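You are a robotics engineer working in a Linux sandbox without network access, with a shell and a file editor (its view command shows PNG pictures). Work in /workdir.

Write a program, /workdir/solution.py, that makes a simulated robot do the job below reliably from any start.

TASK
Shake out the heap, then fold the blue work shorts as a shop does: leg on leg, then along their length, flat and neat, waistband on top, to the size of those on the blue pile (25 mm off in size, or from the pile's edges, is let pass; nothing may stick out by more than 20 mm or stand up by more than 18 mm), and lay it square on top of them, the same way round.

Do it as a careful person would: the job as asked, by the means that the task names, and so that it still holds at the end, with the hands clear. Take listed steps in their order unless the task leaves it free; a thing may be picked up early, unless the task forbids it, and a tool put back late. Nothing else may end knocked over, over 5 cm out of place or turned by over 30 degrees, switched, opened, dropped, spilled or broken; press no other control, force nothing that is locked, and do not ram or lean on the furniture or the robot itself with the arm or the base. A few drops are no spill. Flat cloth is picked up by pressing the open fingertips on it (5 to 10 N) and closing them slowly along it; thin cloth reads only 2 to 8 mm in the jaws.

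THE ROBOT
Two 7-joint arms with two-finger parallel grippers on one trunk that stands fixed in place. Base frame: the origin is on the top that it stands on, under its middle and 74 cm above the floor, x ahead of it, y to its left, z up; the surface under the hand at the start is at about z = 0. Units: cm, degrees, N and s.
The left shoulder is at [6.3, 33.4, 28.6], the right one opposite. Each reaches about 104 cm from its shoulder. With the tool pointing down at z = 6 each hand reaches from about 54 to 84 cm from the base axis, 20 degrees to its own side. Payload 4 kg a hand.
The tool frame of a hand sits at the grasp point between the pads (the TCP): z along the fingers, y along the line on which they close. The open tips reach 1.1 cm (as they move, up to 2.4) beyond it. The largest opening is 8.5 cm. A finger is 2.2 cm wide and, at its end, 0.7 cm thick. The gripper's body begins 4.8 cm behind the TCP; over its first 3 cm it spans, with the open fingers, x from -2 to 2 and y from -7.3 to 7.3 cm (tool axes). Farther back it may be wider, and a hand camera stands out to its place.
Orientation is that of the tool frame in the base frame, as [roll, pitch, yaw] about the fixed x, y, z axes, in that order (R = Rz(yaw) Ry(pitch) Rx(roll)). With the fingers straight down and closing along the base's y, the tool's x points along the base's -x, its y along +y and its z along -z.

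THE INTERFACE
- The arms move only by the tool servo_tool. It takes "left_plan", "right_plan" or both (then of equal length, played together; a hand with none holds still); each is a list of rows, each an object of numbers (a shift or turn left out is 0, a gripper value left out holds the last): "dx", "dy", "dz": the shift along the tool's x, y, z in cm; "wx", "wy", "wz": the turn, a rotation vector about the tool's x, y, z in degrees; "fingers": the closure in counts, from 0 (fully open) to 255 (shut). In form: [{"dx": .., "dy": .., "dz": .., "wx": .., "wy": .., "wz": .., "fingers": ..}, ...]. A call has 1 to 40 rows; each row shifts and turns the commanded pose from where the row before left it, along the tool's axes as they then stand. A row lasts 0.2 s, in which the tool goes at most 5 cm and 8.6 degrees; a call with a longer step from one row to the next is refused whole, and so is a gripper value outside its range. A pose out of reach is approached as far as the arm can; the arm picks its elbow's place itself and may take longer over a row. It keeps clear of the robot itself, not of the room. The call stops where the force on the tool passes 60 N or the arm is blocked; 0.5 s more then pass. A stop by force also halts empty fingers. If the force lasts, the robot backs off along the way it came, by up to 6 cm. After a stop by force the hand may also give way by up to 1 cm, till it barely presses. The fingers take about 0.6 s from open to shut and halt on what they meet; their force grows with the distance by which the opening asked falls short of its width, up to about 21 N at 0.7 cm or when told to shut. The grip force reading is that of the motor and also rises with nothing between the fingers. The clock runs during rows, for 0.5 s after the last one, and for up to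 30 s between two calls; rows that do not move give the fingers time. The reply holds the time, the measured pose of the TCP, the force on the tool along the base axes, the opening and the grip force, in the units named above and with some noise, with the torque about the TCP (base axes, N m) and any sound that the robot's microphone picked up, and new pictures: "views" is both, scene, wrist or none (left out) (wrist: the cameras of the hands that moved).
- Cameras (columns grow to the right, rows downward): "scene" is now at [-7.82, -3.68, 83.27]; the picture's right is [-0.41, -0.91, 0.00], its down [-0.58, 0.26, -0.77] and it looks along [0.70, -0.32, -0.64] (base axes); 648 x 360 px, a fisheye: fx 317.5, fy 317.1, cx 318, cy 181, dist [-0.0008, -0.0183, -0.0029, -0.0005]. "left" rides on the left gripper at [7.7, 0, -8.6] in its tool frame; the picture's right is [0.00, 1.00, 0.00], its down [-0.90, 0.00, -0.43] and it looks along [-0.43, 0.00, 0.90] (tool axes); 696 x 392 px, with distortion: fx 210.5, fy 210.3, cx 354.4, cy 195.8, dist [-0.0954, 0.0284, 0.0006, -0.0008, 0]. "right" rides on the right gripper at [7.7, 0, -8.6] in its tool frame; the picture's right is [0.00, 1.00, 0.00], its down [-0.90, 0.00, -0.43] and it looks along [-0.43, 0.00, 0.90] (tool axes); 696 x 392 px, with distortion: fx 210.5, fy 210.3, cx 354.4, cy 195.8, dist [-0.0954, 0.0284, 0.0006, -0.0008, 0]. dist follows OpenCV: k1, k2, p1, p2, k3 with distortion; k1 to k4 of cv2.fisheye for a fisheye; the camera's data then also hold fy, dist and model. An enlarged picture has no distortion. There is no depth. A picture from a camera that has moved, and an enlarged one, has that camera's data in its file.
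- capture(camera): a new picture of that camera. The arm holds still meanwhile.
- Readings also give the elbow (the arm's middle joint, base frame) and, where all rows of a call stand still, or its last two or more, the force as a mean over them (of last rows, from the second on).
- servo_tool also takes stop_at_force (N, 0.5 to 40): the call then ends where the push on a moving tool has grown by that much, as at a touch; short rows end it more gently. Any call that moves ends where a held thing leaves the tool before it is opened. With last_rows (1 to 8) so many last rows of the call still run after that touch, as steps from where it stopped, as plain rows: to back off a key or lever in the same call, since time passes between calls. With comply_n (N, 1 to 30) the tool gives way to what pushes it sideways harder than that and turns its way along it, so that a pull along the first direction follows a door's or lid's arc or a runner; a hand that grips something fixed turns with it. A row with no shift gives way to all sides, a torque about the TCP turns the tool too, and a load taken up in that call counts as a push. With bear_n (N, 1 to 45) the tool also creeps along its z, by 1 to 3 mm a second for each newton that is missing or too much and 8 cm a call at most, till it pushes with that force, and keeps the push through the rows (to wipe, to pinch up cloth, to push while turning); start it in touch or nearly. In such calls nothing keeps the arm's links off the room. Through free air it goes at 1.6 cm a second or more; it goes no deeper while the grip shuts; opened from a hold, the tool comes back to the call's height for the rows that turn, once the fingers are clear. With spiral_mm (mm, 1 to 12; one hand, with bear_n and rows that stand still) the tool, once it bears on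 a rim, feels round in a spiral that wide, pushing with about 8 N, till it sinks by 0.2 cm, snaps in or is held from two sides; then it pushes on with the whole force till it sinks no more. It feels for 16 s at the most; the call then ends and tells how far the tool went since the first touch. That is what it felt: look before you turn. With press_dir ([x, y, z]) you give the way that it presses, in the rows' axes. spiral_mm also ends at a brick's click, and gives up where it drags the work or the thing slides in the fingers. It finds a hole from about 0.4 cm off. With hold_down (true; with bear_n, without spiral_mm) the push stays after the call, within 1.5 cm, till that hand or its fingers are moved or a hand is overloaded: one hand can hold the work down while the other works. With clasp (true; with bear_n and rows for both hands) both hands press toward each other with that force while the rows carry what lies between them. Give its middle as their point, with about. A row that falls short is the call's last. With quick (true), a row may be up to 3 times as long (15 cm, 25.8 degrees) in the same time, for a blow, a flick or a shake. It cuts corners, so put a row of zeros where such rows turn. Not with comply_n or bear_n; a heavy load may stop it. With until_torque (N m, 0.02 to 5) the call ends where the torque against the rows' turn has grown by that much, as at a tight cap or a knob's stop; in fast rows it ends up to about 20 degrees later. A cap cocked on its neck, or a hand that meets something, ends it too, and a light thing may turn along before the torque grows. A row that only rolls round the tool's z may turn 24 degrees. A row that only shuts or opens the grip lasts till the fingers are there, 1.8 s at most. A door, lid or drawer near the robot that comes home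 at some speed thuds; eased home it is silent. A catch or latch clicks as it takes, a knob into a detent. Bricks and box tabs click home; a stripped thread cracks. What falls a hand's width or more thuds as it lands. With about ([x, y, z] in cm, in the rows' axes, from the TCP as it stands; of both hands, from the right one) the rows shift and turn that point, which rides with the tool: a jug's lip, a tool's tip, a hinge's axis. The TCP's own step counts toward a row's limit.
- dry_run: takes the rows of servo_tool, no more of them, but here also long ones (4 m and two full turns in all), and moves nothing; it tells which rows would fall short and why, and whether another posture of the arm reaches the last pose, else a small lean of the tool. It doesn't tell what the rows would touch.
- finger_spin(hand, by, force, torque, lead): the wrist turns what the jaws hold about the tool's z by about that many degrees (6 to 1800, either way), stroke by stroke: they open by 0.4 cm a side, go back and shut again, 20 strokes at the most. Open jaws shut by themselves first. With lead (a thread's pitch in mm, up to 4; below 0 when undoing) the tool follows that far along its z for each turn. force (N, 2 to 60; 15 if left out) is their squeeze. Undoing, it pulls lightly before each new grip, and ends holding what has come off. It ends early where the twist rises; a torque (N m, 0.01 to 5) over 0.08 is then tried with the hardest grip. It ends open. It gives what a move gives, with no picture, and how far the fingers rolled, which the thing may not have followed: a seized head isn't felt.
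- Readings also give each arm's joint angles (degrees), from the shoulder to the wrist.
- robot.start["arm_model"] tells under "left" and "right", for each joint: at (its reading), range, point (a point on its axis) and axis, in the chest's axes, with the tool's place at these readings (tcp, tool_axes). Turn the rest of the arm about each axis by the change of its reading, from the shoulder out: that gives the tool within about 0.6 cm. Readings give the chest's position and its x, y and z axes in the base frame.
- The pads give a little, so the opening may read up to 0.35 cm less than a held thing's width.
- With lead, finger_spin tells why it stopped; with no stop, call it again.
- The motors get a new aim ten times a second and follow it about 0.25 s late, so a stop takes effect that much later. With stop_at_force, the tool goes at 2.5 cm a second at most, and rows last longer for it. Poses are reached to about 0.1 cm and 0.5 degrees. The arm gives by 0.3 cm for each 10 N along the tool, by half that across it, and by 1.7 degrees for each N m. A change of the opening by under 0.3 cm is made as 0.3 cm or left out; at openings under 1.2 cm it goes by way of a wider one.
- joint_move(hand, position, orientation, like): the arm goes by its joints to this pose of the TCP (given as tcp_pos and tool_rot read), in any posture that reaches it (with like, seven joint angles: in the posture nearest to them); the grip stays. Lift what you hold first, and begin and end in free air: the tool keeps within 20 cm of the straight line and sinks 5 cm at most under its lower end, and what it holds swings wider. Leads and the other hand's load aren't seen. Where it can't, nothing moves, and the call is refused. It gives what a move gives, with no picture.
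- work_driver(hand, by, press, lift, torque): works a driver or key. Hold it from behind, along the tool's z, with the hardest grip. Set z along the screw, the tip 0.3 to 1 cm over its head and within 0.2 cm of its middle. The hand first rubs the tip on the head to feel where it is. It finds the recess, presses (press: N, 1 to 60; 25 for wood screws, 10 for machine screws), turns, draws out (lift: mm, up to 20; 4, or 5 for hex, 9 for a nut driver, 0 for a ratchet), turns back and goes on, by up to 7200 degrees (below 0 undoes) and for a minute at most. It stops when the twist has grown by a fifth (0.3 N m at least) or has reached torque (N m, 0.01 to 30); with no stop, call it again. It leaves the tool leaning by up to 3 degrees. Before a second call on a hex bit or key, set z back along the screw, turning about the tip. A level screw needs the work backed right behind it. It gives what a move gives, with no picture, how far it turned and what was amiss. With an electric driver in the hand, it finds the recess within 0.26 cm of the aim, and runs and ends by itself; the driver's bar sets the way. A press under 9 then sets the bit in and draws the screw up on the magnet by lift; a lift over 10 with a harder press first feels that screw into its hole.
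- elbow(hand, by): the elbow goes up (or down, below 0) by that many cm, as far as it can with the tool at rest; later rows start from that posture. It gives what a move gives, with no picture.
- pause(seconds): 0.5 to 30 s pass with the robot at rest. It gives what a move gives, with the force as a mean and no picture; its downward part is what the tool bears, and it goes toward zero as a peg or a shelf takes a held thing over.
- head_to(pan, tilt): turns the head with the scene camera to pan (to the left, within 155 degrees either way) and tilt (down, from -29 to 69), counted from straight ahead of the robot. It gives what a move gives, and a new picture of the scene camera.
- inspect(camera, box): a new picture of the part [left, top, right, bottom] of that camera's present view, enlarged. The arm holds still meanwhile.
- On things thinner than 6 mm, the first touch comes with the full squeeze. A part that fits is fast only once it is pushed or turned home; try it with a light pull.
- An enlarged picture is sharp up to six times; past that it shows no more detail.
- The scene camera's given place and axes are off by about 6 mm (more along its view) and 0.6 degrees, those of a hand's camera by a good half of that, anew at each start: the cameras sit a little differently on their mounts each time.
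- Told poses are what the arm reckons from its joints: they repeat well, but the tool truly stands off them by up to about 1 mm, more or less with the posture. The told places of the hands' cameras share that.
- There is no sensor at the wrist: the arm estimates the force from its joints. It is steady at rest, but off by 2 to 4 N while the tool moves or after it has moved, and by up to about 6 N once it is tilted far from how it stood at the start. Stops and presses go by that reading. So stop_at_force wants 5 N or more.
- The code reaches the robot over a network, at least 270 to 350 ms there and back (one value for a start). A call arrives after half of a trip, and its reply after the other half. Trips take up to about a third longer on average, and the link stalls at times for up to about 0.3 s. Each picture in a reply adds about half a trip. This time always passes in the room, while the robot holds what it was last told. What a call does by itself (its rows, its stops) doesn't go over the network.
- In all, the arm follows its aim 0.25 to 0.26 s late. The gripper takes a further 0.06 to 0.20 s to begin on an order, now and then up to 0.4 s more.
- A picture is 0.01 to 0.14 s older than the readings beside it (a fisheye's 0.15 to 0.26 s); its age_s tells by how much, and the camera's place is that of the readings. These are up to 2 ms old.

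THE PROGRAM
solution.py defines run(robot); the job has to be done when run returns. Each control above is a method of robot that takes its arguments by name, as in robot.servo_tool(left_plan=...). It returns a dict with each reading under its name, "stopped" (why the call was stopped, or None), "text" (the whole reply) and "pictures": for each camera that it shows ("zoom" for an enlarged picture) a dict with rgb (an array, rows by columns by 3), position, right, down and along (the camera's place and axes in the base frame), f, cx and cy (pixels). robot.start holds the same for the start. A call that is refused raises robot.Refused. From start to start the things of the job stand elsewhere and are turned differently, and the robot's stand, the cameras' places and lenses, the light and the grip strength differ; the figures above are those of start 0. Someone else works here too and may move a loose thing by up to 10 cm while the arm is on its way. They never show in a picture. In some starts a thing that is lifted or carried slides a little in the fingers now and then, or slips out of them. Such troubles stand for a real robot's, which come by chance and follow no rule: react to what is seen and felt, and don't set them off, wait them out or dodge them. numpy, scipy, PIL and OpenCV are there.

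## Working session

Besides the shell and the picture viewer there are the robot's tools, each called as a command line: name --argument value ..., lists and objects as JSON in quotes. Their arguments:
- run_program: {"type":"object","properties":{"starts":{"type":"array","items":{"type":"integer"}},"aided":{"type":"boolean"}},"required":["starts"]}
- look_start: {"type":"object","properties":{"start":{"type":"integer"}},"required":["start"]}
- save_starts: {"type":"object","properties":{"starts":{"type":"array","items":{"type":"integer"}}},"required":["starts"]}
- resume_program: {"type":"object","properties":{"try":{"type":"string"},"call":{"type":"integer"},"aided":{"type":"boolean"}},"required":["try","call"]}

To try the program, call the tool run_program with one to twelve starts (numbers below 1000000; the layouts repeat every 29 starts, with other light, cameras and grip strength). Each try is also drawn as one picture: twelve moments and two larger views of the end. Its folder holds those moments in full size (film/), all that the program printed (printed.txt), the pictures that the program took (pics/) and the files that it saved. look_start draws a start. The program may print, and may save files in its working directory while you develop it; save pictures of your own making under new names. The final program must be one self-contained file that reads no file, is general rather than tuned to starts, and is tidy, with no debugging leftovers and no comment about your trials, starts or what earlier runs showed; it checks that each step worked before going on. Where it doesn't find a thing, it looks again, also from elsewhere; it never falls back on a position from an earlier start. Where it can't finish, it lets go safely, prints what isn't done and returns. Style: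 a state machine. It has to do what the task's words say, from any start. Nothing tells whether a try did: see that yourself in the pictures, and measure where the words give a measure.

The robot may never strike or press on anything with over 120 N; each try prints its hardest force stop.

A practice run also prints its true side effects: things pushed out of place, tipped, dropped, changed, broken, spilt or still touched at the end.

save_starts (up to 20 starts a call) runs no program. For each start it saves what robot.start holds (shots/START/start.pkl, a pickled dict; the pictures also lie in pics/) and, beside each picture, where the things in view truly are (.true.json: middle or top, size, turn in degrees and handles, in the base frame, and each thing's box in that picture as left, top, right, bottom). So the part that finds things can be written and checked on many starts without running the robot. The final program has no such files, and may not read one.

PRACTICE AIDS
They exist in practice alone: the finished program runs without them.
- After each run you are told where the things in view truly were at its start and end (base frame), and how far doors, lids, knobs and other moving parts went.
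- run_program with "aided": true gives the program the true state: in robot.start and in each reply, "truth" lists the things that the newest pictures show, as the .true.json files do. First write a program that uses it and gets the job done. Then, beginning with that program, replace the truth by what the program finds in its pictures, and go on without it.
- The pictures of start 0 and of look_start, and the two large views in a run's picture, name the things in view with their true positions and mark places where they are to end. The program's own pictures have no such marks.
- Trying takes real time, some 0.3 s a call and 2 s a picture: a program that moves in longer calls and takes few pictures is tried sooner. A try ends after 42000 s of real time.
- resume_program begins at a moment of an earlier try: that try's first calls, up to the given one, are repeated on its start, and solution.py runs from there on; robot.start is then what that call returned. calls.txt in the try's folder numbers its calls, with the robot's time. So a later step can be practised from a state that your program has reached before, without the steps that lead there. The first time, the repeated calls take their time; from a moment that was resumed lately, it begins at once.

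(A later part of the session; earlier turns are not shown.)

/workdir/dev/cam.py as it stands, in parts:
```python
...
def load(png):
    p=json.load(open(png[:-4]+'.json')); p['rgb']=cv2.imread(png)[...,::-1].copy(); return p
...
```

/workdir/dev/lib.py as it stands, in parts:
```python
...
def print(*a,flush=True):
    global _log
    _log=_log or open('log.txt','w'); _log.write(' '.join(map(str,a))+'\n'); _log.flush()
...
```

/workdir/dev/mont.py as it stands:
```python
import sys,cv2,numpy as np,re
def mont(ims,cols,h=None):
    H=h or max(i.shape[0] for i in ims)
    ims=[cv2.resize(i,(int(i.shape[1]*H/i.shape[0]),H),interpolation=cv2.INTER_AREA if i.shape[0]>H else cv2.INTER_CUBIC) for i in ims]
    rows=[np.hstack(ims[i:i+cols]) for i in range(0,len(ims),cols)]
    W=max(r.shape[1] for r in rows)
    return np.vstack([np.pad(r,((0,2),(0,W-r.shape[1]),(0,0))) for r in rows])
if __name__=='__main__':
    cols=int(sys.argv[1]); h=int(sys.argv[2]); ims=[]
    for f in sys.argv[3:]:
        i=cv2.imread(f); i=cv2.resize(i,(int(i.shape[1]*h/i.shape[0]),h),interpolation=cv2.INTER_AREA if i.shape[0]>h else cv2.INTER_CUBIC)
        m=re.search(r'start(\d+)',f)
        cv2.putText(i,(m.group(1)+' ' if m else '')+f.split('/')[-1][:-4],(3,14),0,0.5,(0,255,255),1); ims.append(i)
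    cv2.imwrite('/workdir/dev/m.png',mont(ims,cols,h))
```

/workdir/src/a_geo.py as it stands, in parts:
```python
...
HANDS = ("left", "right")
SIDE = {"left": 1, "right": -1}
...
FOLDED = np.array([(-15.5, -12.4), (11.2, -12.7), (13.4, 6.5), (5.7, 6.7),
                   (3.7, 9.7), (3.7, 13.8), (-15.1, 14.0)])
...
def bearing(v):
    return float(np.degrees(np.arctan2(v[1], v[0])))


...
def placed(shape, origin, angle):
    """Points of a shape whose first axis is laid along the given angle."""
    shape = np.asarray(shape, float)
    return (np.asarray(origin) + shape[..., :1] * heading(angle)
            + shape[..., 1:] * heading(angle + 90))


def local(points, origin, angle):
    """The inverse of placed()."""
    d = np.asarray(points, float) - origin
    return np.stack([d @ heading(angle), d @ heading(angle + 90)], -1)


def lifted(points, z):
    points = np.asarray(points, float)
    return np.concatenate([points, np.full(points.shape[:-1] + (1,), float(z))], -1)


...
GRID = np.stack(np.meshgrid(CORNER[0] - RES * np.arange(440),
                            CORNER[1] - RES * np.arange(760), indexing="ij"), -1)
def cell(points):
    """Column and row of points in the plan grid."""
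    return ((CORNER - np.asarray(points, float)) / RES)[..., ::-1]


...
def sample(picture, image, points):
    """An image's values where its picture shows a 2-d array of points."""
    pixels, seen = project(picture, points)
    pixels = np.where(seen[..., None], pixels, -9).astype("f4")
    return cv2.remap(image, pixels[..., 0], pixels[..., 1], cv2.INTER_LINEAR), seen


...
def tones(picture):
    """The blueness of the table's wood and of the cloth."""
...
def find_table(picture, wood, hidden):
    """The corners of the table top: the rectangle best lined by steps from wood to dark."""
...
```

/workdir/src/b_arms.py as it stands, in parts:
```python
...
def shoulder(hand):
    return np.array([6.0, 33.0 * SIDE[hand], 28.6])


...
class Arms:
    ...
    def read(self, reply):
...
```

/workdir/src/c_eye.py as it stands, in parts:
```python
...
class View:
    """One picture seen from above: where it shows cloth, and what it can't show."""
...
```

View /workdir/dev/m.png

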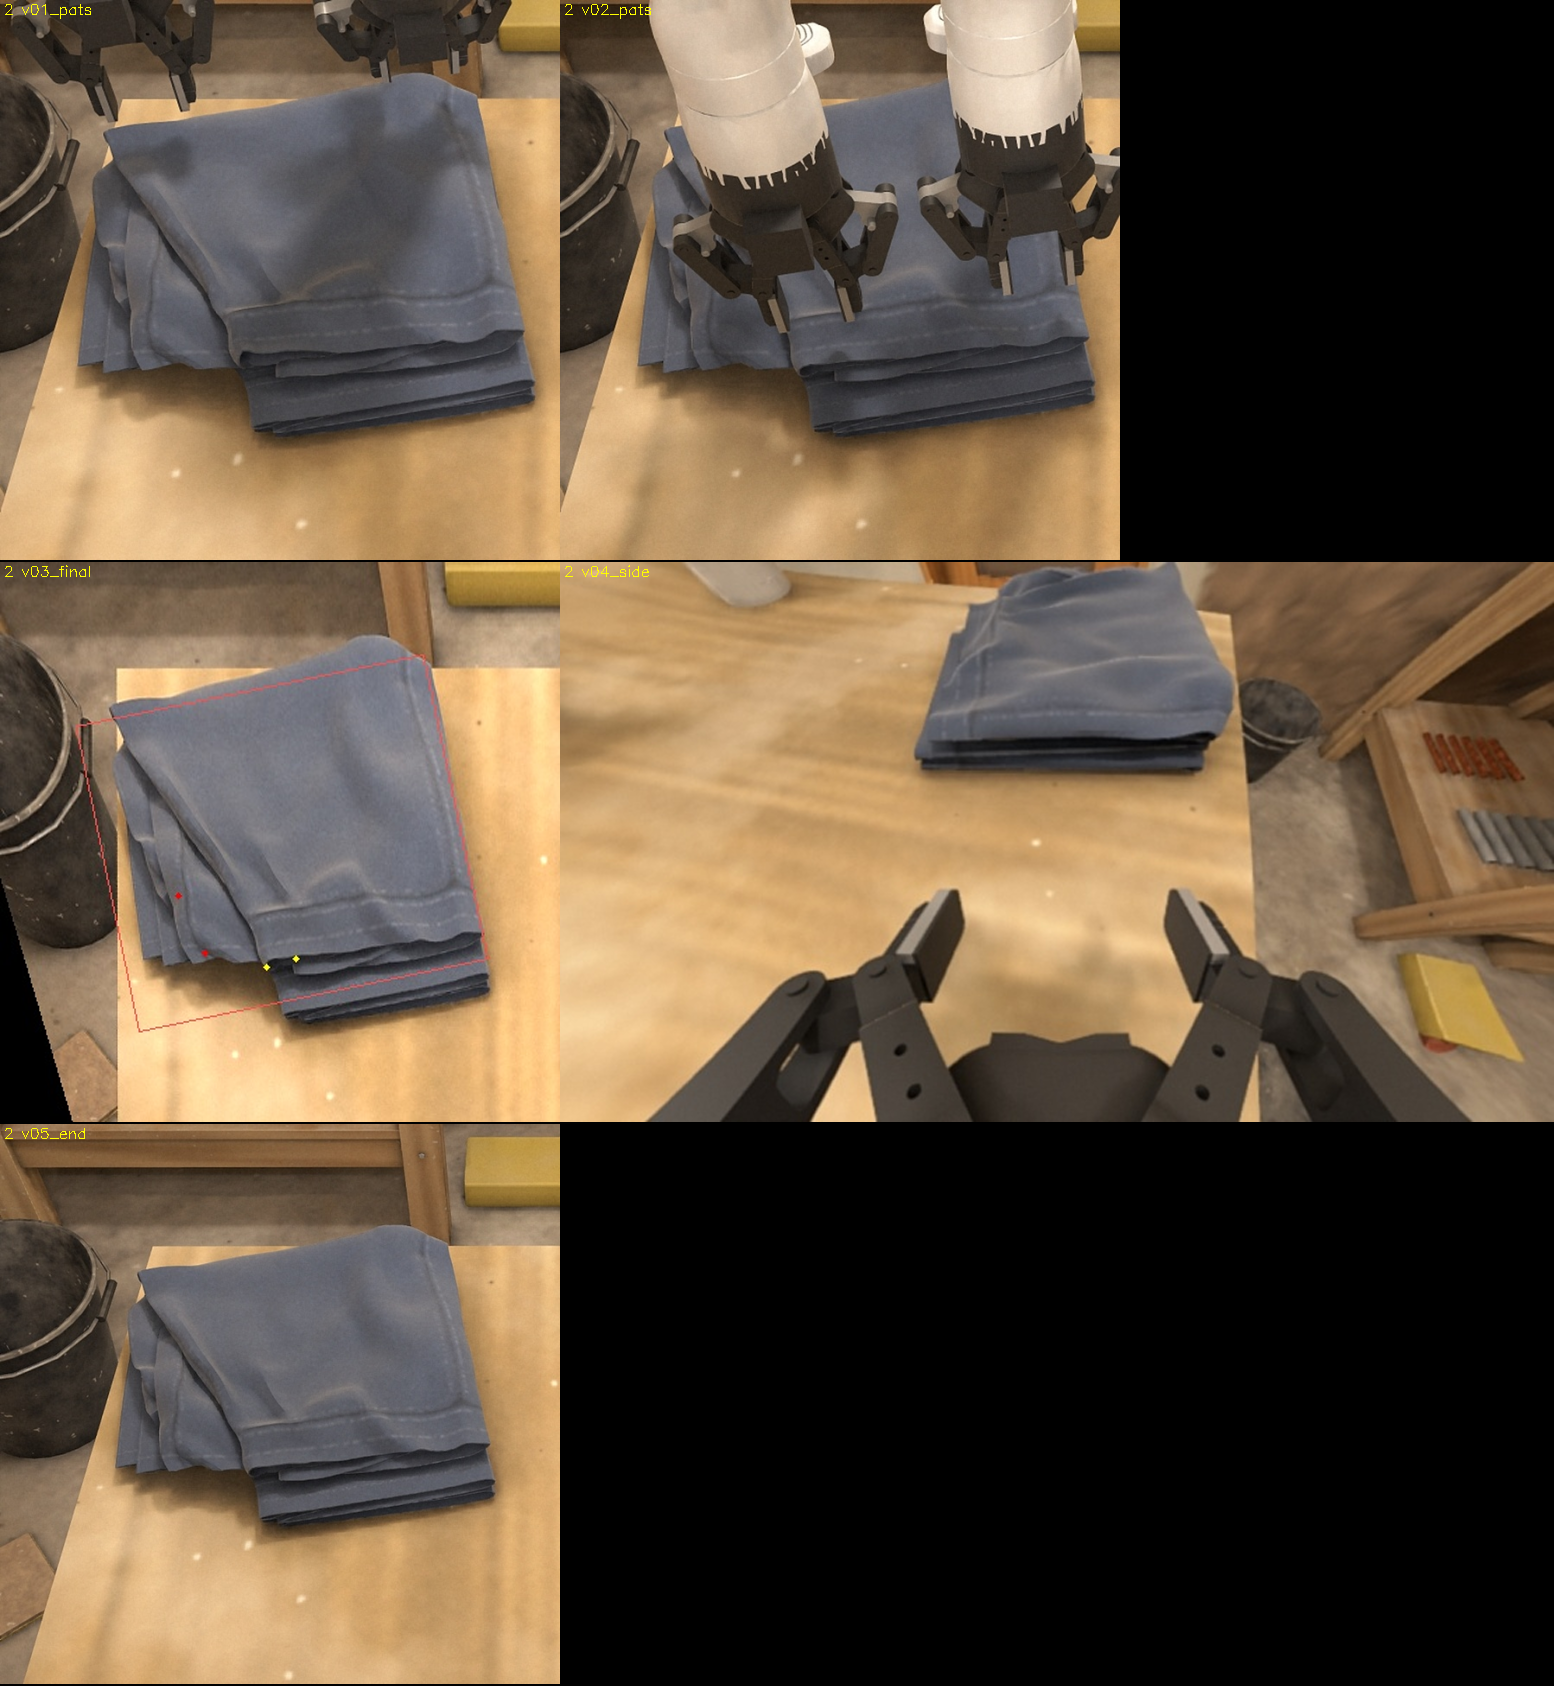

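```bash
cd /workdir && cat dev/lay.py; cat dev/mock.py; cat dev/build.sh; ls shots | tr '\n' ' '; ls runs | tr '\n' ' '
```

```text
import pickle, numpy as np, cv2
exec(open('/workdir/src/a_geo.py').read())
TB=pickle.load(open('/workdir/dev/tables.pkl','rb')); PL=pickle.load(open('/workdir/dev/piles.pkl','rb'))
def px(p): p=np.asarray(p,float); return np.round(np.stack([(90-p[...,1])*1.4,(105-p[...,0])*1.4],-1)).astype('i4')
def base(st):
    im=np.full((175,252,3),255,'u1')
    cv2.fillPoly(im,[px(TB.get(st,[(-20,-40),(75,-40),(75,40),(-20,40)]))],(150,200,230)); cv2.fillPoly(im,[px(placed(FOLDED,PL[st][:2],PL[st][2]))],(140,90,70))
    for s in (33,-33,0): cv2.circle(im,tuple(px((6 if s else 0,s)).tolist()),7,(0,0,0),-1)
    for s in (33,-33): cv2.circle(im,tuple(px((6,s)).tolist()),int(70*1.4),(0,150,0),1)
    cv2.putText(im,str(st),(3,14),0,0.5,(0,0,255),1); return im
if __name__=='__main__':
    ims=[base(s) for s in range(29)]+[np.full((175,252,3),255,'u1')]
    cv2.imwrite('/workdir/dev/m.png',np.vstack([np.hstack(ims[i:i+6]) for i in range(0,30,6)]))
    for s in (0,9,12,20,22,19,25): print(s,np.round(TB[s]).tolist(),np.round(PL[s],1))
"""Kinematic stand-in: checks row limits, reach and code paths with drawn pictures."""
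import sys,os,pickle,glob,inspect as I; sys.path.insert(0,'/workdir/dev'); import cam
st=int(sys.argv[1]); d=f'/tmp/mock_start{st}'; os.makedirs(d,exist_ok=True); os.chdir(d)
for f in glob.glob('*.jpg'): os.remove(f)
exec(open('/workdir/solution.py').read())
TB=pickle.load(open('/workdir/dev/tables.pkl','rb'))[st%29]; PL=pickle.load(open('/workdir/dev/piles.pkl','rb'))[st%29]
wide=cam.load(sorted(glob.glob(f'/workdir/runs/0[01]*_start{st%29}/pics/005_scene.png'))[-1])
S={'poly':None}; _bs=best_spot
def best_spot(cost,angles):
    o,a=_bs(cost,angles); who=I.stack()[1].function
    shape={'tail_spot':[(0,0),(8,5),(40,8),(40,-8),(8,-5)],'triangle_spot':[(0,0),(41,-18),(41,47),(20,25)],
           'spread_spot':[(0,0),(21.5,-34),(45,-28),(45,14),(25,10)],'halved_spot':HALVED}.get(who)
    if shape is not None: S['poly']=placed(shape,o,a)
    return o,a
class Refused(Exception): pass
class Robot:
    Refused=Refused
    def __init__(s):
        s.p={h:np.array([40.,30*SIDE[h],30]) for h in HANDS}; s.R={h:DOWN.copy() for h in HANDS}; s.w=dict.fromkeys(HANDS,8.5); s.t=0; s.start=s.rep(); s.taut=iter([65]+[38]*20)
    def rep(s,**k):
        r={'time':round(s.t,1),'stopped':None,'text':'','pictures':{},**k}
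        for h in HANDS:
            r[h+'_tcp_pos']=s.p[h].tolist(); r[h+'_tool_rot']=Rotation.from_matrix(s.R[h]).as_euler('xyz',degrees=True).tolist(); r[h+'_width']=s.w[h]; r[h+'_ft_force']=[0,0,0]; r[h+'_joint angles']=[-SIDE[h]*bearing(s.p[h]-shoulder(h)),0,0,0,0,0,0]
            w=s.p[h]-31*s.R[h][:,2]-shoulder(h); D=np.linalg.norm(w); e=np.arctan2(w[2],np.hypot(*w[:2]))+np.arccos(np.clip((42.1**2+D*D-31.4**2)/(2*42.1*D),-1,1))
            r[h+'_elbow']=shoulder(h)+42.1*np.r_[np.cos(e)*unit(w[:2]),np.sin(e)]
        return r
    def servo_tool(s,left_plan=None,right_plan=None,quick=False,stop_at_force=None,**k):
        P={h:p for h,p in (('left',left_plan),('right',right_plan)) if p}; n={len(p) for p in P.values()}; assert len(n)==1 and 1<=min(n)<=40,n
        lim=next(s.taut) if stop_at_force else 999; worst=0; gap=99; roll=0
        for i in range(min(n)):
            for h,p in P.items():
                r=p[i]; dd=np.array([r.get(x,0) for x in ('dx','dy','dz')]); w=np.array([r.get(x,0) for x in ('wx','wy','wz')]); m=3 if quick else 1
                assert np.linalg.norm(dd)<=5*m and np.linalg.norm(w)<=8.6*m,(i,h,dd,w)
                s.p[h]=s.p[h]+s.R[h]@dd; s.R[h]=s.R[h]@Rotation.from_rotvec(w,degrees=True).as_matrix()
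                if 'fingers' in r: assert 0<=r['fingers']<=255; s.w[h]=max(0.8,8.5*(1-r['fingers']/255))
                a=s.R[h][:,2]; worst=max(worst,float(strain(h,s.p[h]+TIP*a,np.degrees(np.arccos(np.clip(-a[2],-1,1)))*unit(a[:2]))))
                out=bearing(s.p[h]-31*a-shoulder(h)); x=s.R[h][:,0]; lean=np.degrees(np.arccos(np.clip(-a[2],-1,1)))*unit(a[:2]); yw=bearing((tool_axes([0,0,0,0,*lean])@DOWN).T@x)
                roll=max(roll,abs(wrap(yw-out)))
            s.t+=0.2
            A=Arms.__new__(Arms); A.reply=s.rep(); pts={h:[(x,r) for a,b,r in A.limbs([h]) for x in np.linspace(a,b,6)] for h in HANDS}
            gap=min(gap,min(dist(x,y)-r-q for x,r in pts['left'] for y,q in pts['right']))
            if dist(s.p['left'],s.p['right'])>lim: break
        if worst>1 or gap<2 or roll>125: log('  MOCK strain %.1f gap %.1f roll %.0f'%(worst,gap,roll),[f.function for f in I.stack()[2:5]],s.p['left'].round(),s.p['right'].round())
        s.t+=0.9; return s.rep()
    def joint_move(s,hand,position,orientation,like=None):
        s.p[hand]=np.array(position); s.R[hand]=Rotation.from_euler('xyz',orientation,degrees=True).as_matrix(); s.t+=6; return s.rep()
    def draw(s,p):
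        im=np.full(p['rgb'].shape,(120,100,80),'u1')
        def poly(P,z,c):
            uv,ok=project(p,lifted(outline(np.asarray(P,float),1),z)); cv2.fillPoly(im,[np.round(np.clip(uv,-2000,2000)*8).astype('i4')],c,shift=3)
        poly(TB,0,(200,150,90)); poly(placed(FOLDED,PL[:2],PL[2]),3.2,(80,85,100))
        poly(S['poly'] if S['poly'] is not None else placed([(-38,-9),(-25,-9),(-22,10),(-40,8)],PL[:2],PL[2]),0.5,(80,85,100)); return dict(p,rgb=im)
    def head_to(s,pan,tilt): return s.rep(pictures={'scene':s.draw(wide)})
    def capture(s,camera):
        if camera=='scene': return s.rep(pictures={camera:s.draw(wide)})
        R=s.R[camera]; p=dict(rgb=np.zeros((392,696,3),'u1'),position=s.p[camera]+R@[7.7,0,-8.6],right=R@[0,1,0],down=R@[-.9,0,-.43],along=R@[-.43,0,.9],f=210,cx=348,cy=196)
        return s.rep(pictures={camera:s.draw(p)})
    def inspect(s,camera,box):
        assert box[2]>box[0] and box[3]>box[1]
        r=cam.ray(wide,[[(box[0]+box[2])/2,(box[1]+box[3])/2],[box[0],box[1]]]); a=r[0]; rt=unit(np.cross(wide['down'],a))
        p=dict(rgb=np.zeros((648,648,3),'u1'),position=np.array(wide['position']),along=a,right=rt,down=np.cross(a,rt),f=324*317/(max(box[2]-box[0],box[3]-box[1])/2),cx=324,cy=324)
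        return {'pictures':{'zoom':s.draw(p)}}
run(Robot()); print(st,open('log.txt').read() if len(sys.argv)>2 else ''.join(l for l in open('log.txt') if l.startswith(('spot','  MOCK','SETB','Trace'))))
cd /workdir; cat src/a_geo.py src/b_arms.py src/c_eye.py src/d_job.py src/z_dev.py src/variants.py > solution.py; python3 -m py_compile solution.py
0 1 10 11 12 13 14 15 16 17 18 19 2 20 21 22 23 24 25 26 27 28 3 4 5 6 7 8 9 002_start1 004_start1 005_start1 006_start1 007_start1 007_start13 007_start2 008_start1 008_start13 008_start14 008_start17 008_start2 008_start3 008_start4 008_start6 009_start1 009_start13 009_start14 009_start17 009_start2 009_start3 009_start4 009_start6 010_start0 010_start12 010_start19 010_start20 010_start22 010_start25 010_start9 011_start14 012_start0 012_start11 012_start12 012_start13 012_start15 012_start19 012_start20 012_start24 012_start25 012_start28 012_start4 012_start9 013_start1 013_start12 013_start13 013_start14 013_start15 013_start2 013_start20 013_start24 013_start3 013_start4 013_start6 013_start7 014_start2 015_start2 016_start2 017_start2 018_start2 019_start2 020_start2 021_start2 022_start2 023_start2 024_start2 025_start2 026_start2 027_start2 028_start2 029_start2 030_start2 
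```

```bash
cd /workdir && python3 dev/lay.py; ls shots/0 shots/0/pics; cat shots/0/pics/*scene*.true.json | head -80; ls runs/010_start19/pics runs/012_start19/pics
```

```text
0 [[49.0, -76.0], [102.0, -22.0], [27.0, 51.0], [-25.0, -3.0]] [ 67.9 -14.3  57. ]
9 [[48.0, -76.0], [101.0, -23.0], [28.0, 50.0], [-25.0, -3.0]] [ 72.6 -23.1  44. ]
12 [[-80.0, -54.0], [-13.0, -119.0], [91.0, -11.0], [24.0, 53.0]] [61.8 -6.7 43. ]
20 [[-29.0, -1.0], [42.0, -69.0], [87.0, -22.0], [17.0, 46.0]] [ 58.6 -15.7  47. ]
22 [[47.0, -73.0], [99.0, -20.0], [27.0, 49.0], [-25.0, -4.0]] [ 69.7 -15.8  60. ]
19 [[14.0, -42.0], [95.0, 38.0], [51.0, 82.0], [-30.0, 1.0]] [ 28.7  59.5 135. ]
25 [[18.0, -46.0], [91.0, 27.0], [44.0, 74.0], [-29.0, 1.0]] [ 28.9  52.7 150. ]
shots/0:
pics
start.pkl

shots/0/pics:
000_left.json
000_left.png
000_left.true.json
000_right.json
000_right.png
000_right.true.json
000_scene.json
000_scene.png
000_scene.true.json
{"time_s": 0.0, "things": [{"name": "blue work shorts", "centre": [46.5, -47.0, 3.2], "corners": [[41.2, -62.8, 4.3], [57.0, -43.8, 1.5], [47.2, -31.5, 1.0], [31.4, -50.2, 1.7]], "top_z": 9.5, "own_corners": [[45.5, -40.8, 0.1], [39.6, -50.2, 0.1], [36.8, -49.9, 2.6], [42.6, -37.7, 0.5]], "lies_open": 0.19, "neck": [40.1, -52.7, 4.5], "box": [324, 214, 416, 276]}, {"name": "folded blue work shorts", "centre": [67.9, -14.3, 2.4], "size": [31.7, 27.8, 1.6], "yaw": 57.0, "tilt": 0, "foot_top_z": [1.6, 3.2], "box": [210, 197, 306, 267]}, {"name": "folded blue work shorts", "centre": [69.0, -15.6, 0.8], "size": [31.7, 27.8, 1.6], "yaw": 54.0, "tilt": 0, "foot_top_z": [-0.3, 1.8], "box": [223, 207, 308, 269]}]}runs/010_start19/pics:
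000_left.json
000_left.png
000_right.json
000_right.png
000_scene.json
000_scene.png
005_scene.json
005_scene.png
006_zoom.json
006_zoom.png

runs/012_start19/pics:
000_left.json
000_left.png
000_right.json
000_right.png
000_scene.json
000_scene.png
005_scene.json
005_scene.png
006_zoom.json
006_zoom.png
010_zoom.json
010_zoom.png
011_zoom.json
011_zoom.png
014_zoom.json
014_zoom.png
015_zoom.json
015_zoom.png
018_left.json
018_left.png
019_zoom.json
019_zoom.png
```

View /workdir/dev/m.png

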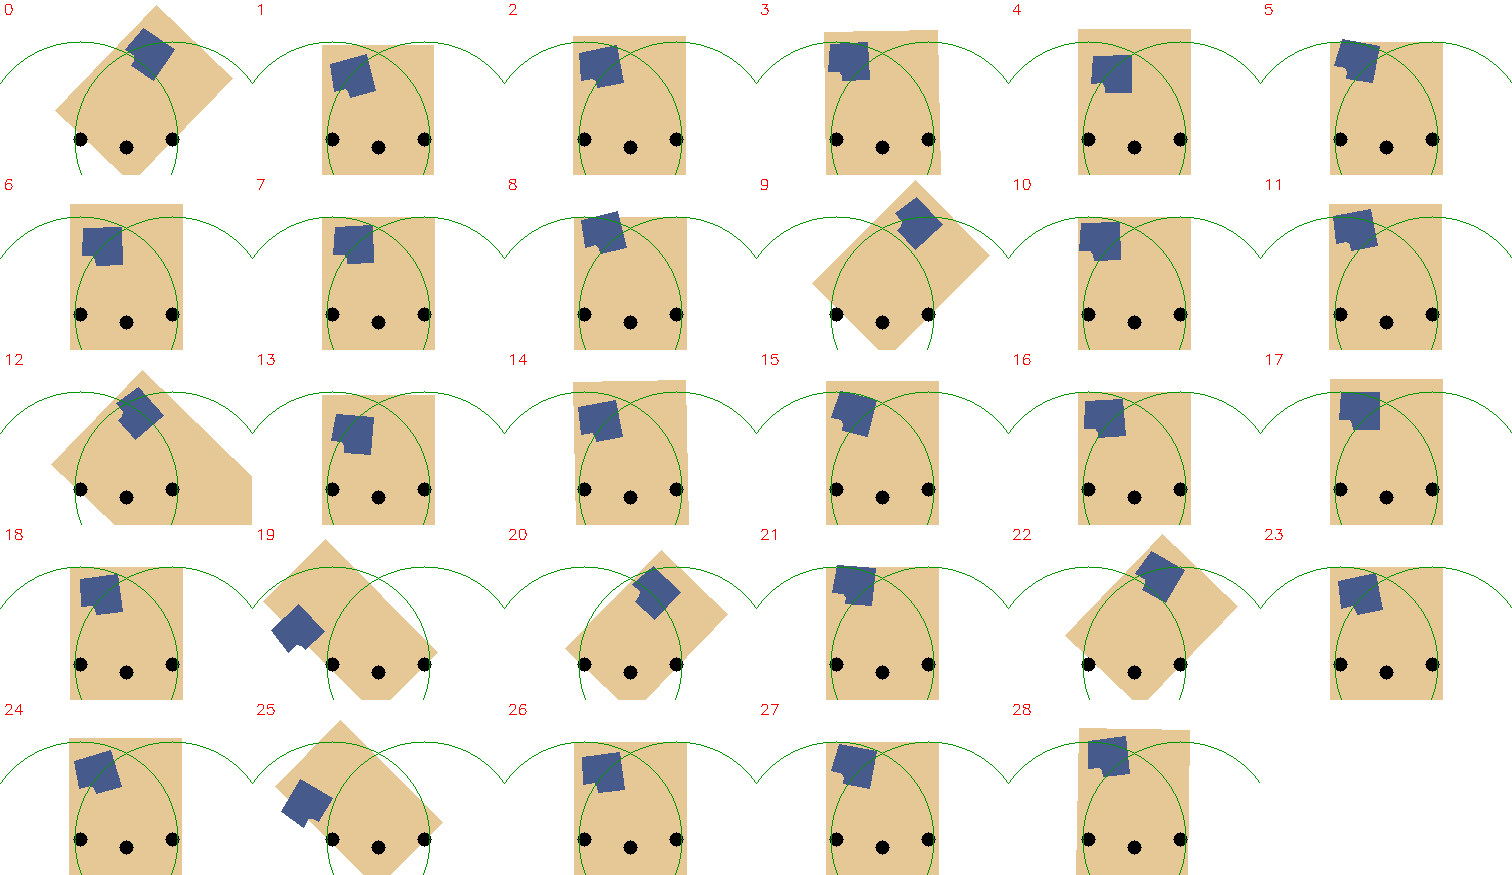

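```bash
cd /workdir && cat dev/cam.py | head -40; cat > dev/t8.py <<'EOF'
import sys,glob,pickle; sys.path.insert(0,'/workdir/dev'); import cam
exec(open('/workdir/src/a_geo.py').read()); exec(open('/workdir/src/b_arms.py').read()); exec(open('/workdir/src/c_eye.py').read())
PL=pickle.load(open('/workdir/dev/piles.pkl','rb'))
ims=[]
for st in map(int,sys.argv[1:]):
    p=cam.load(sorted(glob.glob(f'/workdir/runs/0[01]*_start{st}/pics/005_scene.png'))[-1])
    wood,tone=tones(p)
    limbs=[]
    for h in HANDS:
        s=SIDE[h]; top=shoulder(h); el=np.array([18,42*s,68.]); w=np.array([40,56*s,59.]); t=np.array([40,56*s,28.])
        limbs+=[(top*[1,1,0],top,6),(top,el,7),(el,w,6),(w,t,5.5)]
    hid=View(p,tone,limbs,0).hidden
    T=find_table(p,wood,hid); print(st,T.round().tolist(), local(T,(0,0),bearing(T[1]-T[0])).round().tolist(), bearing(T[1]-T[0]))
    im,ok=sample(p,p['rgb'],lifted(GRID,0)); im=np.clip(im*(125/np.median(im[ok])),0,255).astype('u1'); im[hid]//=2
    cv2.polylines(im,[cell(T).astype('i4')],True,(0,255,0),1); cv2.polylines(im,[cell(placed(FOLDED,PL[st][:2],PL[st][2])).astype('i4')],True,(255,0,0),1)
    cv2.putText(im,str(st),(5,25),0,0.8,(255,255,0),2); ims.append(im[...,::-1])
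while len(ims)%2: ims.append(ims[0]*0)
cv2.imwrite('/workdir/dev/m.png',np.vstack([np.hstack(ims[i:i+2]) for i in range(0,len(ims),2)]))
EOF
python3 dev/t8.py 0 12 20 9 19 25
```

```text
import numpy as np, cv2, json
def project(p, P):
    P=np.asarray(P,float); d=P-np.asarray(p['position'])
    x=d@np.asarray(p['right']); y=d@np.asarray(p['down']); z=d@np.asarray(p['along'])
    k=p.get('dist'); f=p['f']; fy=p.get('fy',f)
    if k is not None and p.get('model')=='fisheye':
        r=np.hypot(x,y)+1e-9; t=np.arctan2(r,z); t2=t*t
        td=t*(1+k[0]*t2+k[1]*t2**2+k[2]*t2**3+k[3]*t2**4)
        u=x/r*td; v=y/r*td; ok=t<1.15
    else:
        ok=z>0.5; z=np.where(ok,z,1); u=x/z; v=y/z
        if k is not None:
            r2=u*u+v*v; ok&=r2<5
            g=1+k[0]*r2+k[1]*r2**2+k[4]*r2**3
            u,v=u*g+2*k[2]*u*v+k[3]*(r2+2*u*u), v*g+k[2]*(r2+2*v*v)+2*k[3]*u*v
    return np.stack([u*f+p['cx'], v*fy+p['cy']],-1), ok
def topdown(p, x0,x1,y0,y1,res=0.2,z=0.0):
    xs=np.arange(x1,x0,-res); ys=np.arange(y1,y0,-res)
    X,Y=np.meshgrid(xs,ys,indexing='ij')
    uv,ok=project(p,np.stack([X,Y,np.full_like(X,z)],-1))
    uv[~ok]=-10
    return cv2.remap(p['rgb'],uv[...,0].astype('f4'),uv[...,1].astype('f4'),cv2.INTER_CUBIC)
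def load(png):
    p=json.load(open(png[:-4]+'.json')); p['rgb']=cv2.imread(png)[...,::-1].copy(); return p
def ray(p,uv):
    uv=np.asarray(uv,float).reshape(-1,1,2); K=np.array([[p['f'],0,p['cx']],[0,p.get('fy',p['f']),p['cy']],[0,0,1]])
    k=p.get('dist')
    if k is None: n=(uv[:,0]-[p['cx'],p['cy']])/p['f']
    elif p['model']=='fisheye': n=cv2.fisheye.undistortPoints(uv,K,np.array(k))[:,0]
    else: n=cv2.undistortPointsIter(uv,K,np.array(k),None,None,(3,30,1e-6))[:,0]
    d=n[:,:1]*np.array(p['right'])+n[:,1:]*np.array(p['down'])+np.array(p['along'])
    return d/np.linalg.norm(d,axis=1)[:,None]
def tri(obs):
    A=np.zeros((3,3));b=np.zeros(3)
    for p,uv in obs:
        d=ray(p,uv)[0]; M=np.eye(3)-np.outer(d,d); A+=M; b+=M@np.array(p['position'])
    return np.linalg.solve(A,b)
def onz(p,uv,z):
    d=ray(p,uv); o=np.array(p['position']); return o+d*((z-o[2])/d[:,2])[:,None]
0 [[48.0, -74.0], [100.0, -20.0], [15.0, 62.0], [-37.0, 8.0]] [[-20.0, -86.0], [55.0, -86.0], [55.0, 32.0], [-20.0, 32.0]] 45.99999999999999
12 [[38.0, -64.0], [89.0, -11.0], [4.0, 71.0], [-48.0, 18.0]] [[-20.0, -72.0], [54.0, -72.0], [54.0, 47.0], [-20.0, 47.0]] 45.99999999999999
20 [[-39.0, -12.0], [31.0, -80.0], [87.0, -23.0], [16.0, 46.0]] [[-20.0, -36.0], [78.0, -36.0], [78.0, 44.0], [-20.0, 44.0]] -44.0
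9 [[51.0, -77.0], [103.0, -23.0], [17.0, 60.0], [-35.0, 6.0]] [[-20.0, -90.0], [55.0, -90.0], [55.0, 30.0], [-20.0, 30.0]] 45.99999999999999
19 [[13.0, -42.0], [93.0, 38.0], [37.0, 95.0], [-43.0, 15.0]] [[-20.0, -39.0], [93.0, -39.0], [93.0, 41.0], [-20.0, 41.0]] 44.99999999999999
25 [[17.0, -45.0], [90.0, 28.0], [33.0, 84.0], [-40.0, 11.0]] [[-20.0, -44.0], [83.0, -44.0], [83.0, 36.0], [-20.0, 36.0]] 44.99999999999999
```

View /workdir/dev/m.png

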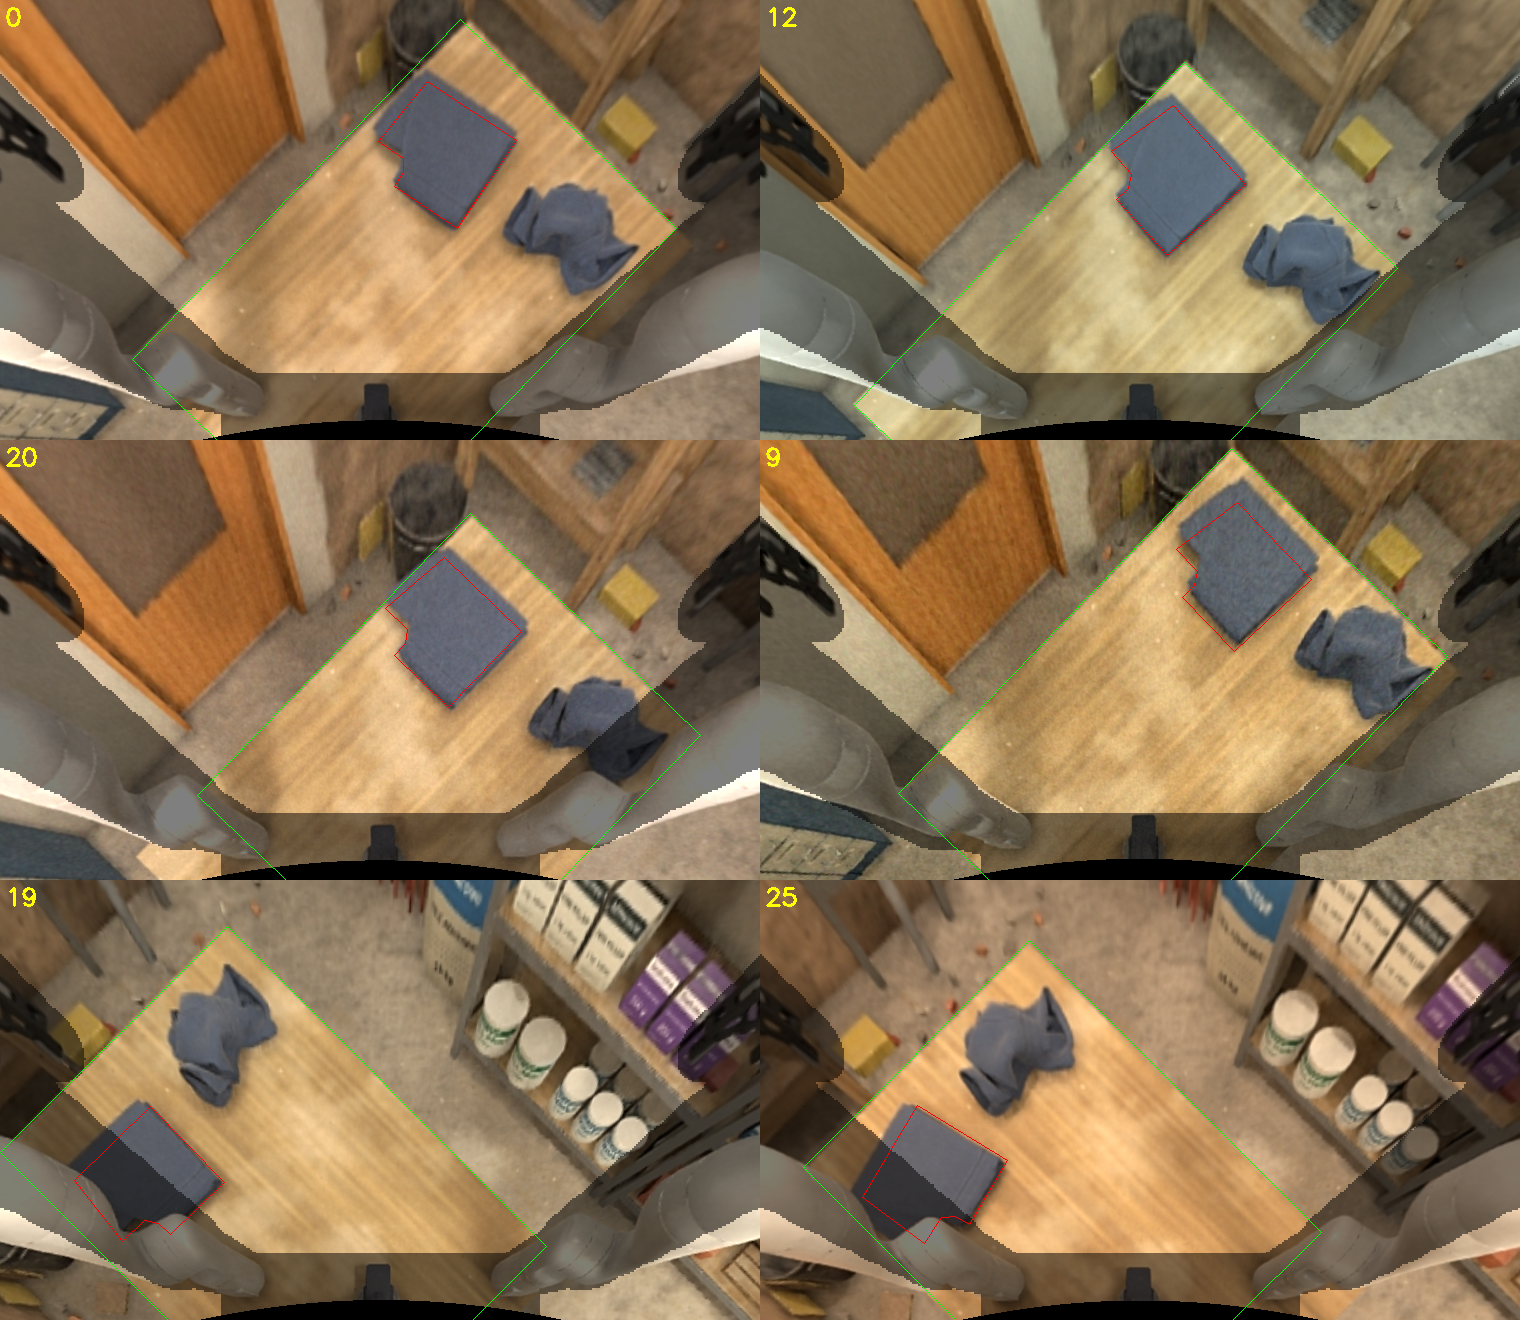

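```bash
cd /workdir && cat > dev/t9.py <<'EOF'
import sys,glob,pickle; sys.path.insert(0,'/workdir/dev'); import cam
exec(open('/workdir/src/a_geo.py').read()); exec(open('/workdir/src/b_arms.py').read()); exec(open('/workdir/src/c_eye.py').read())
TB={}
for st in range(29):
    f=sorted(glob.glob(f'/workdir/runs/0[01]*_start{st}/pics/005_scene.png'))
    if not f: continue
    p=cam.load(f[-1]); wood,tone=tones(p); limbs=[]
    for h in HANDS:
        s=SIDE[h]; top=shoulder(h); el=np.array([18,42*s,68.]); w=np.array([40,56*s,59.]); t=np.array([40,56*s,28.])
        limbs+=[(top*[1,1,0],top,6),(top,el,7),(el,w,6),(w,t,5.5)]
    T=find_table(p,wood,View(p,tone,limbs,0).hidden); TB[st]=T; a=bearing(T[1]-T[0]); print(st,round(a),local(T,(0,0),a)[1:3].round().tolist(),end='; ')
pickle.dump(TB,open('/workdir/dev/tables.pkl','wb'))
EOF
python3 dev/t9.py; echo; for r in 026 028 029; do echo "## $r"; sed -E 's/ box .*//; s/ J\[[^]]*\]//g; s/ F\[[^]]*\]//g' runs/${r}_start2/log.txt | cut -c1-200; done; python3 dev/mont.py 3 500 runs/026_start2/v*.jpg runs/028_start2/v0[156]*.jpg; ls runs/028_start2/*.jpg
```

```text
0 46 [[55.0, -86.0], [55.0, 32.0]]; 1 0 [[73.0, -39.0], [73.0, 40.0]]; 2 0 [[79.0, -39.0], [79.0, 41.0]]; 3 0 [[84.0, -40.0], [84.0, 40.0]]; 4 0 [[84.0, -40.0], [84.0, 40.0]]; 6 0 [[84.0, -40.0], [84.0, 41.0]]; 7 1 [[82.0, -41.0], [82.0, 38.0]]; 9 46 [[55.0, -90.0], [55.0, 30.0]]; 11 -1 [[83.0, -38.0], [83.0, 41.0]]; 12 46 [[54.0, -72.0], [54.0, 47.0]]; 13 0 [[71.0, -39.0], [71.0, 39.0]]; 14 1 [[83.0, -41.0], [83.0, 39.0]]; 15 1 [[82.0, -39.0], [82.0, 40.0]]; 17 -1 [[84.0, -39.0], [84.0, 41.0]]; 19 45 [[93.0, -39.0], [93.0, 41.0]]; 20 -44 [[78.0, -36.0], [78.0, 44.0]]; 22 46 [[54.0, -85.0], [54.0, 36.0]]; 24 1 [[79.0, -40.0], [79.0, 40.0]]; 25 45 [[83.0, -44.0], [83.0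, 36.0]]; 28 -1 [[82.0, -37.0], [82.0, 41.0]]; 
## 026
[ 50.   -33.25] [50.5   2.75] 36.003472054789384
show hh t 101.5 cpu 127 | l [71.1,10.9,13.2,-0.2,1.1,-0.5] w0.43 | r [71.0,-39.0,13.2,0.0,0.3,0.1] w0.43
   T [[70.6, 11.0, 13.4], [70.3, -39.0, 12.9], [49.6, -33.6, 0.3], [50.0, 3.0, 1.7]] neck [47.8, -14.3, 0.5] top 16.4 open 0.5
pinch t 112.1 cpu 222 | l [53.4,0.6,0.5,-90.9,0.3,0.1] w0.73 | r [52.9,-31.3,0.3,-90.8,0.4,-0.0] w0.89
hang t 118.7 cpu 285 | l [52.1,0.9,55.4,-90.0,21.7,-15.4] w0.59 | r [52.1,-30.6,55.6,-90.0,18.6,0.7] w0.76
   T [[57.0, 5.2, 13.8], [57.1, -35.6, 12.8], [51.4, -33.4, 54.8], [50.4, 2.6, 53.7]] neck [48.0, -14.4, 52.1] top 57.2 open 0.14
laid t 124.5 cpu 353 | l [30.1,0.7,1.1,-89.6,0.4,0.0] w0.59 | r [30.2,-30.8,1.6,-90.0,0.1,-35.2] w0.76
   T [[71.0, 7.5, 1.9], [72.3, -40.1, 1.6], [29.1, -33.3, 2.7], [28.3, 1.7, 0.6]] neck [26.7, -14.4, 0.2] top 5.2 open 0.8
show open t 131.0 cpu 391 | l [40.0,56.1,26.0,-0.0,0.1,-0.2] w5.51 | r [40.0,-56.0,26.1,0.1,-0.2,-0.0] w5.51
   T [[71.1, 7.8, 1.7], [72.3, -40.1, 1.5], [27.3, -33.7, 0.6], [27.7, 2.3, 0.5]] neck [26.7, -14.0, 0.2] top 5.0 open 0.81
waist t 131.0 cpu 392 | l [40.0,56.1,26.0,-0.0,0.1,-0.2] w5.51 | r [40.0,-56.0,26.1,0.1,-0.2,-0.0] w5.51
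   T [[71.1, 7.8, 1.7], [72.3, -40.1, 1.5], [27.3, -33.7, 0.6], [27.7, 2.3, 0.5]] neck [26.7, -14.0, 0.2] top 5.0 open 0.81
## 028
[ 28.125 -15.125] -1.140909090909091 2.3591197630296765 (np.float64(25.0), np.float64(1.25)) [[26.0, 0.25, 2.5], [28.0, -0.25, 3.5], [30.0, -0.75, 4.0], [32.0, -1.0, 4.75], [34.0, -1.5, 5.25], [36.0, 
show grips t 131.0 cpu 9 | l [40.0,56.1,26.0,-0.0,0.1,-0.2] w5.51 | r [40.0,-56.0,26.0,0.1,-0.2,-0.0] w5.51
   T [[71.1, 7.8, 1.7], [72.3, -40.1, 1.5], [27.3, -33.7, 0.6], [27.7, 2.3, 0.5]] neck [26.7, -14.0, 0.2] top 5.0 open 0.81
stroke t 139.9 cpu 36 | l [62.1,-13.2,0.3,-0.2,5.1,0.1] w2.43 | r [40.0,-56.0,26.1,0.0,-0.1,-0.2] w5.51
stroke t 142.1 cpu 46 | l [61.9,-13.2,9.6,-0.3,4.7,0.1] w3.24 | r [40.0,-56.0,26.1,0.0,-0.1,-0.2] w5.51
   T [[70.9, 7.6, 1.2], [73.1, -38.1, 1.5], [27.5, -33.8, 0.5], [27.7, 2.4, 0.6]] neck [26.7, -14.1, 0.2] top 5.1 open 0.83
pinch t 155.6 cpu 130 | l [67.6,-13.0,0.5,0.3,14.3,-0.1] w0.27 | r [29.3,-14.1,0.4,-0.9,-3.6,0.1] w0.81
hang t 161.2 cpu 184 | l [69.7,-11.4,37.3,7.9,27.0,-18.5] w0.27 | r [32.4,-16.7,37.6,8.3,-0.4,0.1] w0.49
   T [[74.4, -9.5, 13.6], [75.9, -12.8, 14.0], [30.6, -19.4, 20.7], [30.4, -16.0, 22.4]] neck [29.6, -17.1, 39.9] top 40.0 open 0.15
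show halved t 171.8 cpu 259 | l [40.4,56.1,26.0,-0.2,-0.2,-0.2] w4.0 | r [40.1,-56.0,26.0,0.0,-0.2,-0.0] w4.0
   T [[73.3, -6.8, 1.9], [75.3, -8.1, 0.3], [31.3, -24.0, 0.1], [30.5, -20.6, 2.5]] neck [31.9, -37.2, 4.1] top 4.3 open 0.48
half t 171.8 cpu 260 | l [40.4,56.1,26.0,-0.2,-0.2,-0.2] w4.0 | r [40.1,-56.0,26.0,0.0,-0.2,-0.0] w4.0
   T [[73.3, -6.8, 1.9], [75.3, -8.1, 0.3], [31.3, -24.0, 0.1], [30.5, -20.6, 2.5]] neck [31.9, -37.2, 4.1] top 4.3 open 0.48
## 029
pressed t 176.8 cpu 341 | l [40.4,56.1,26.0,-0.2,-0.2,-0.2] w4.0 | r [32.9,-37.1,0.3,8.3,-7.3,-1.0] w0.0
pat t 177.9 cpu 352 | l [40.4,56.1,26.0,-0.2,-0.2,-0.2] w4.0 | r [32.8,-37.0,6.6,8.3,-7.5,-1.0] w0.0
   T [[73.3, -6.8, 1.9], [75.3, -8.1, 0.3], [31.3, -24.0, 0.1], [30.5, -20.6, 2.4]] neck [31.6, -37.9, 1.9] top 4.4 open 0.48
pressed t 182.7 cpu 375 | l [40.4,56.1,26.0,-0.2,-0.2,-0.2] w4.0 | r [32.3,-32.6,0.5,7.7,-8.2,-1.6] w0.0
wipe t 183.8 cpu 386 | l [40.4,56.1,26.0,-0.2,-0.2,-0.2] w4.0 | r [32.3,-32.6,7.2,7.7,-8.1,-1.4] w0.0
   T [[73.3, -6.8, 1.8], [75.3, -8.2, 0.3], [31.4, -23.4, 0.1], [30.8, -19.2, 1.7]] neck [30.5, -36.6, 1.9] top 4.4 open 0.48
-0.013389283406137487 25.725552322864136
show grips t 183.8 cpu 387 | l [40.4,56.1,26.0,-0.2,-0.2,-0.2] w4.0 | r [32.3,-32.6,7.2,7.7,-8.1,-1.4] w0.0
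   T [[73.3, -6.8, 1.8], [75.3, -8.2, 0.3], [31.4, -23.4, 0.1], [30.8, -19.2, 1.7]] neck [30.5, -36.6, 1.9] top 4.4 open 0.48
pinch t 194.1 cpu 457 | l [53.1,-11.7,0.5,-82.0,1.0,-0.1] w0.68 | r [55.7,-32.8,0.5,-81.8,0.3,0.3] w0.73
span 22.10105154327802
hang t 198.5 cpu 523 | l [46.0,-1.0,35.6,-90.1,-0.7,0.1] w0.65 | r [46.1,-22.8,35.4,-89.9,-0.4,-0.0] w0.68
   T [[48.1, 0.5, 16.2], [45.4, -1.0, 14.3], [45.8, -8.6, 13.3], [42.3, -6.4, 14.4]] neck [39.3, -23.3, 14.2] top 38.7 open 0.1
placed t 203.6 cpu 590 | l [65.1,33.9,5.8,-78.3,-0.5,-0.1] w0.65 | r [69.6,12.4,5.7,-78.4,11.6,8.7] w0.68
   T [[52.6, 32.3, 3.9], [47.4, 30.1, 3.8], [46.3, 22.0, 3.3], [44.7, 24.2, 5.4]] neck [47.1, 6.9, 5.5] top 9.2 open 0.29
SHORT 77.6 time: 211.3 | left_tcp_pos: [71.06, 35.33, 16.47] | left_tool_rot: [179.9, 0.4, -77.9] | left_ft_force: [0.1, -1.5, -0.8] | left_wrist_torque: [0.13, 0.19, -0.08] | left_width: 3.51 | left_
show final t 216.3 cpu 684 | l [40.0,56.1,25.9,-0.2,0.1,-0.2] w3.51 | r [40.2,-56.1,25.5,0.0,0.3,0.5] w3.48
   T [[52.6, 32.3, 3.9], [47.5, 29.9, 3.9], [47.0, 21.7, 3.3], [46.3, 24.2, 6.1]] neck [49.1, 7.3, 5.8] top 7.9 open 0.3
FINAL own [[10.0, 2.7], [8.7, 8.2], [0.8, 10.4], [3.4, 10.6], [-13.7, 11.3]] z [3.9, 3.9, 3.3, 6.1] top 7.9
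FINAL
end t 224.2 cpu 691 | l [40.0,56.1,25.9,-0.2,0.1,-0.2] w3.51 | r [40.0,-55.7,26.1,-0.1,-0.3,0.0] w8.48
   T [[52.6, 32.3, 3.9], [47.5, 29.9, 3.9], [47.0, 21.7, 3.3], [46.3, 24.2, 6.1]] neck [49.1, 7.3, 5.8] top 7.9 open 0.3
runs/028_start2/v01_grips.jpg
runs/028_start2/v02_stroke.jpg
runs/028_start2/v03_stroke.jpg
runs/028_start2/v04_hem.jpg
runs/028_start2/v05_hang.jpg
runs/028_start2/v06_halved.jpg
runs/028_start2/v07_half.jpg
```

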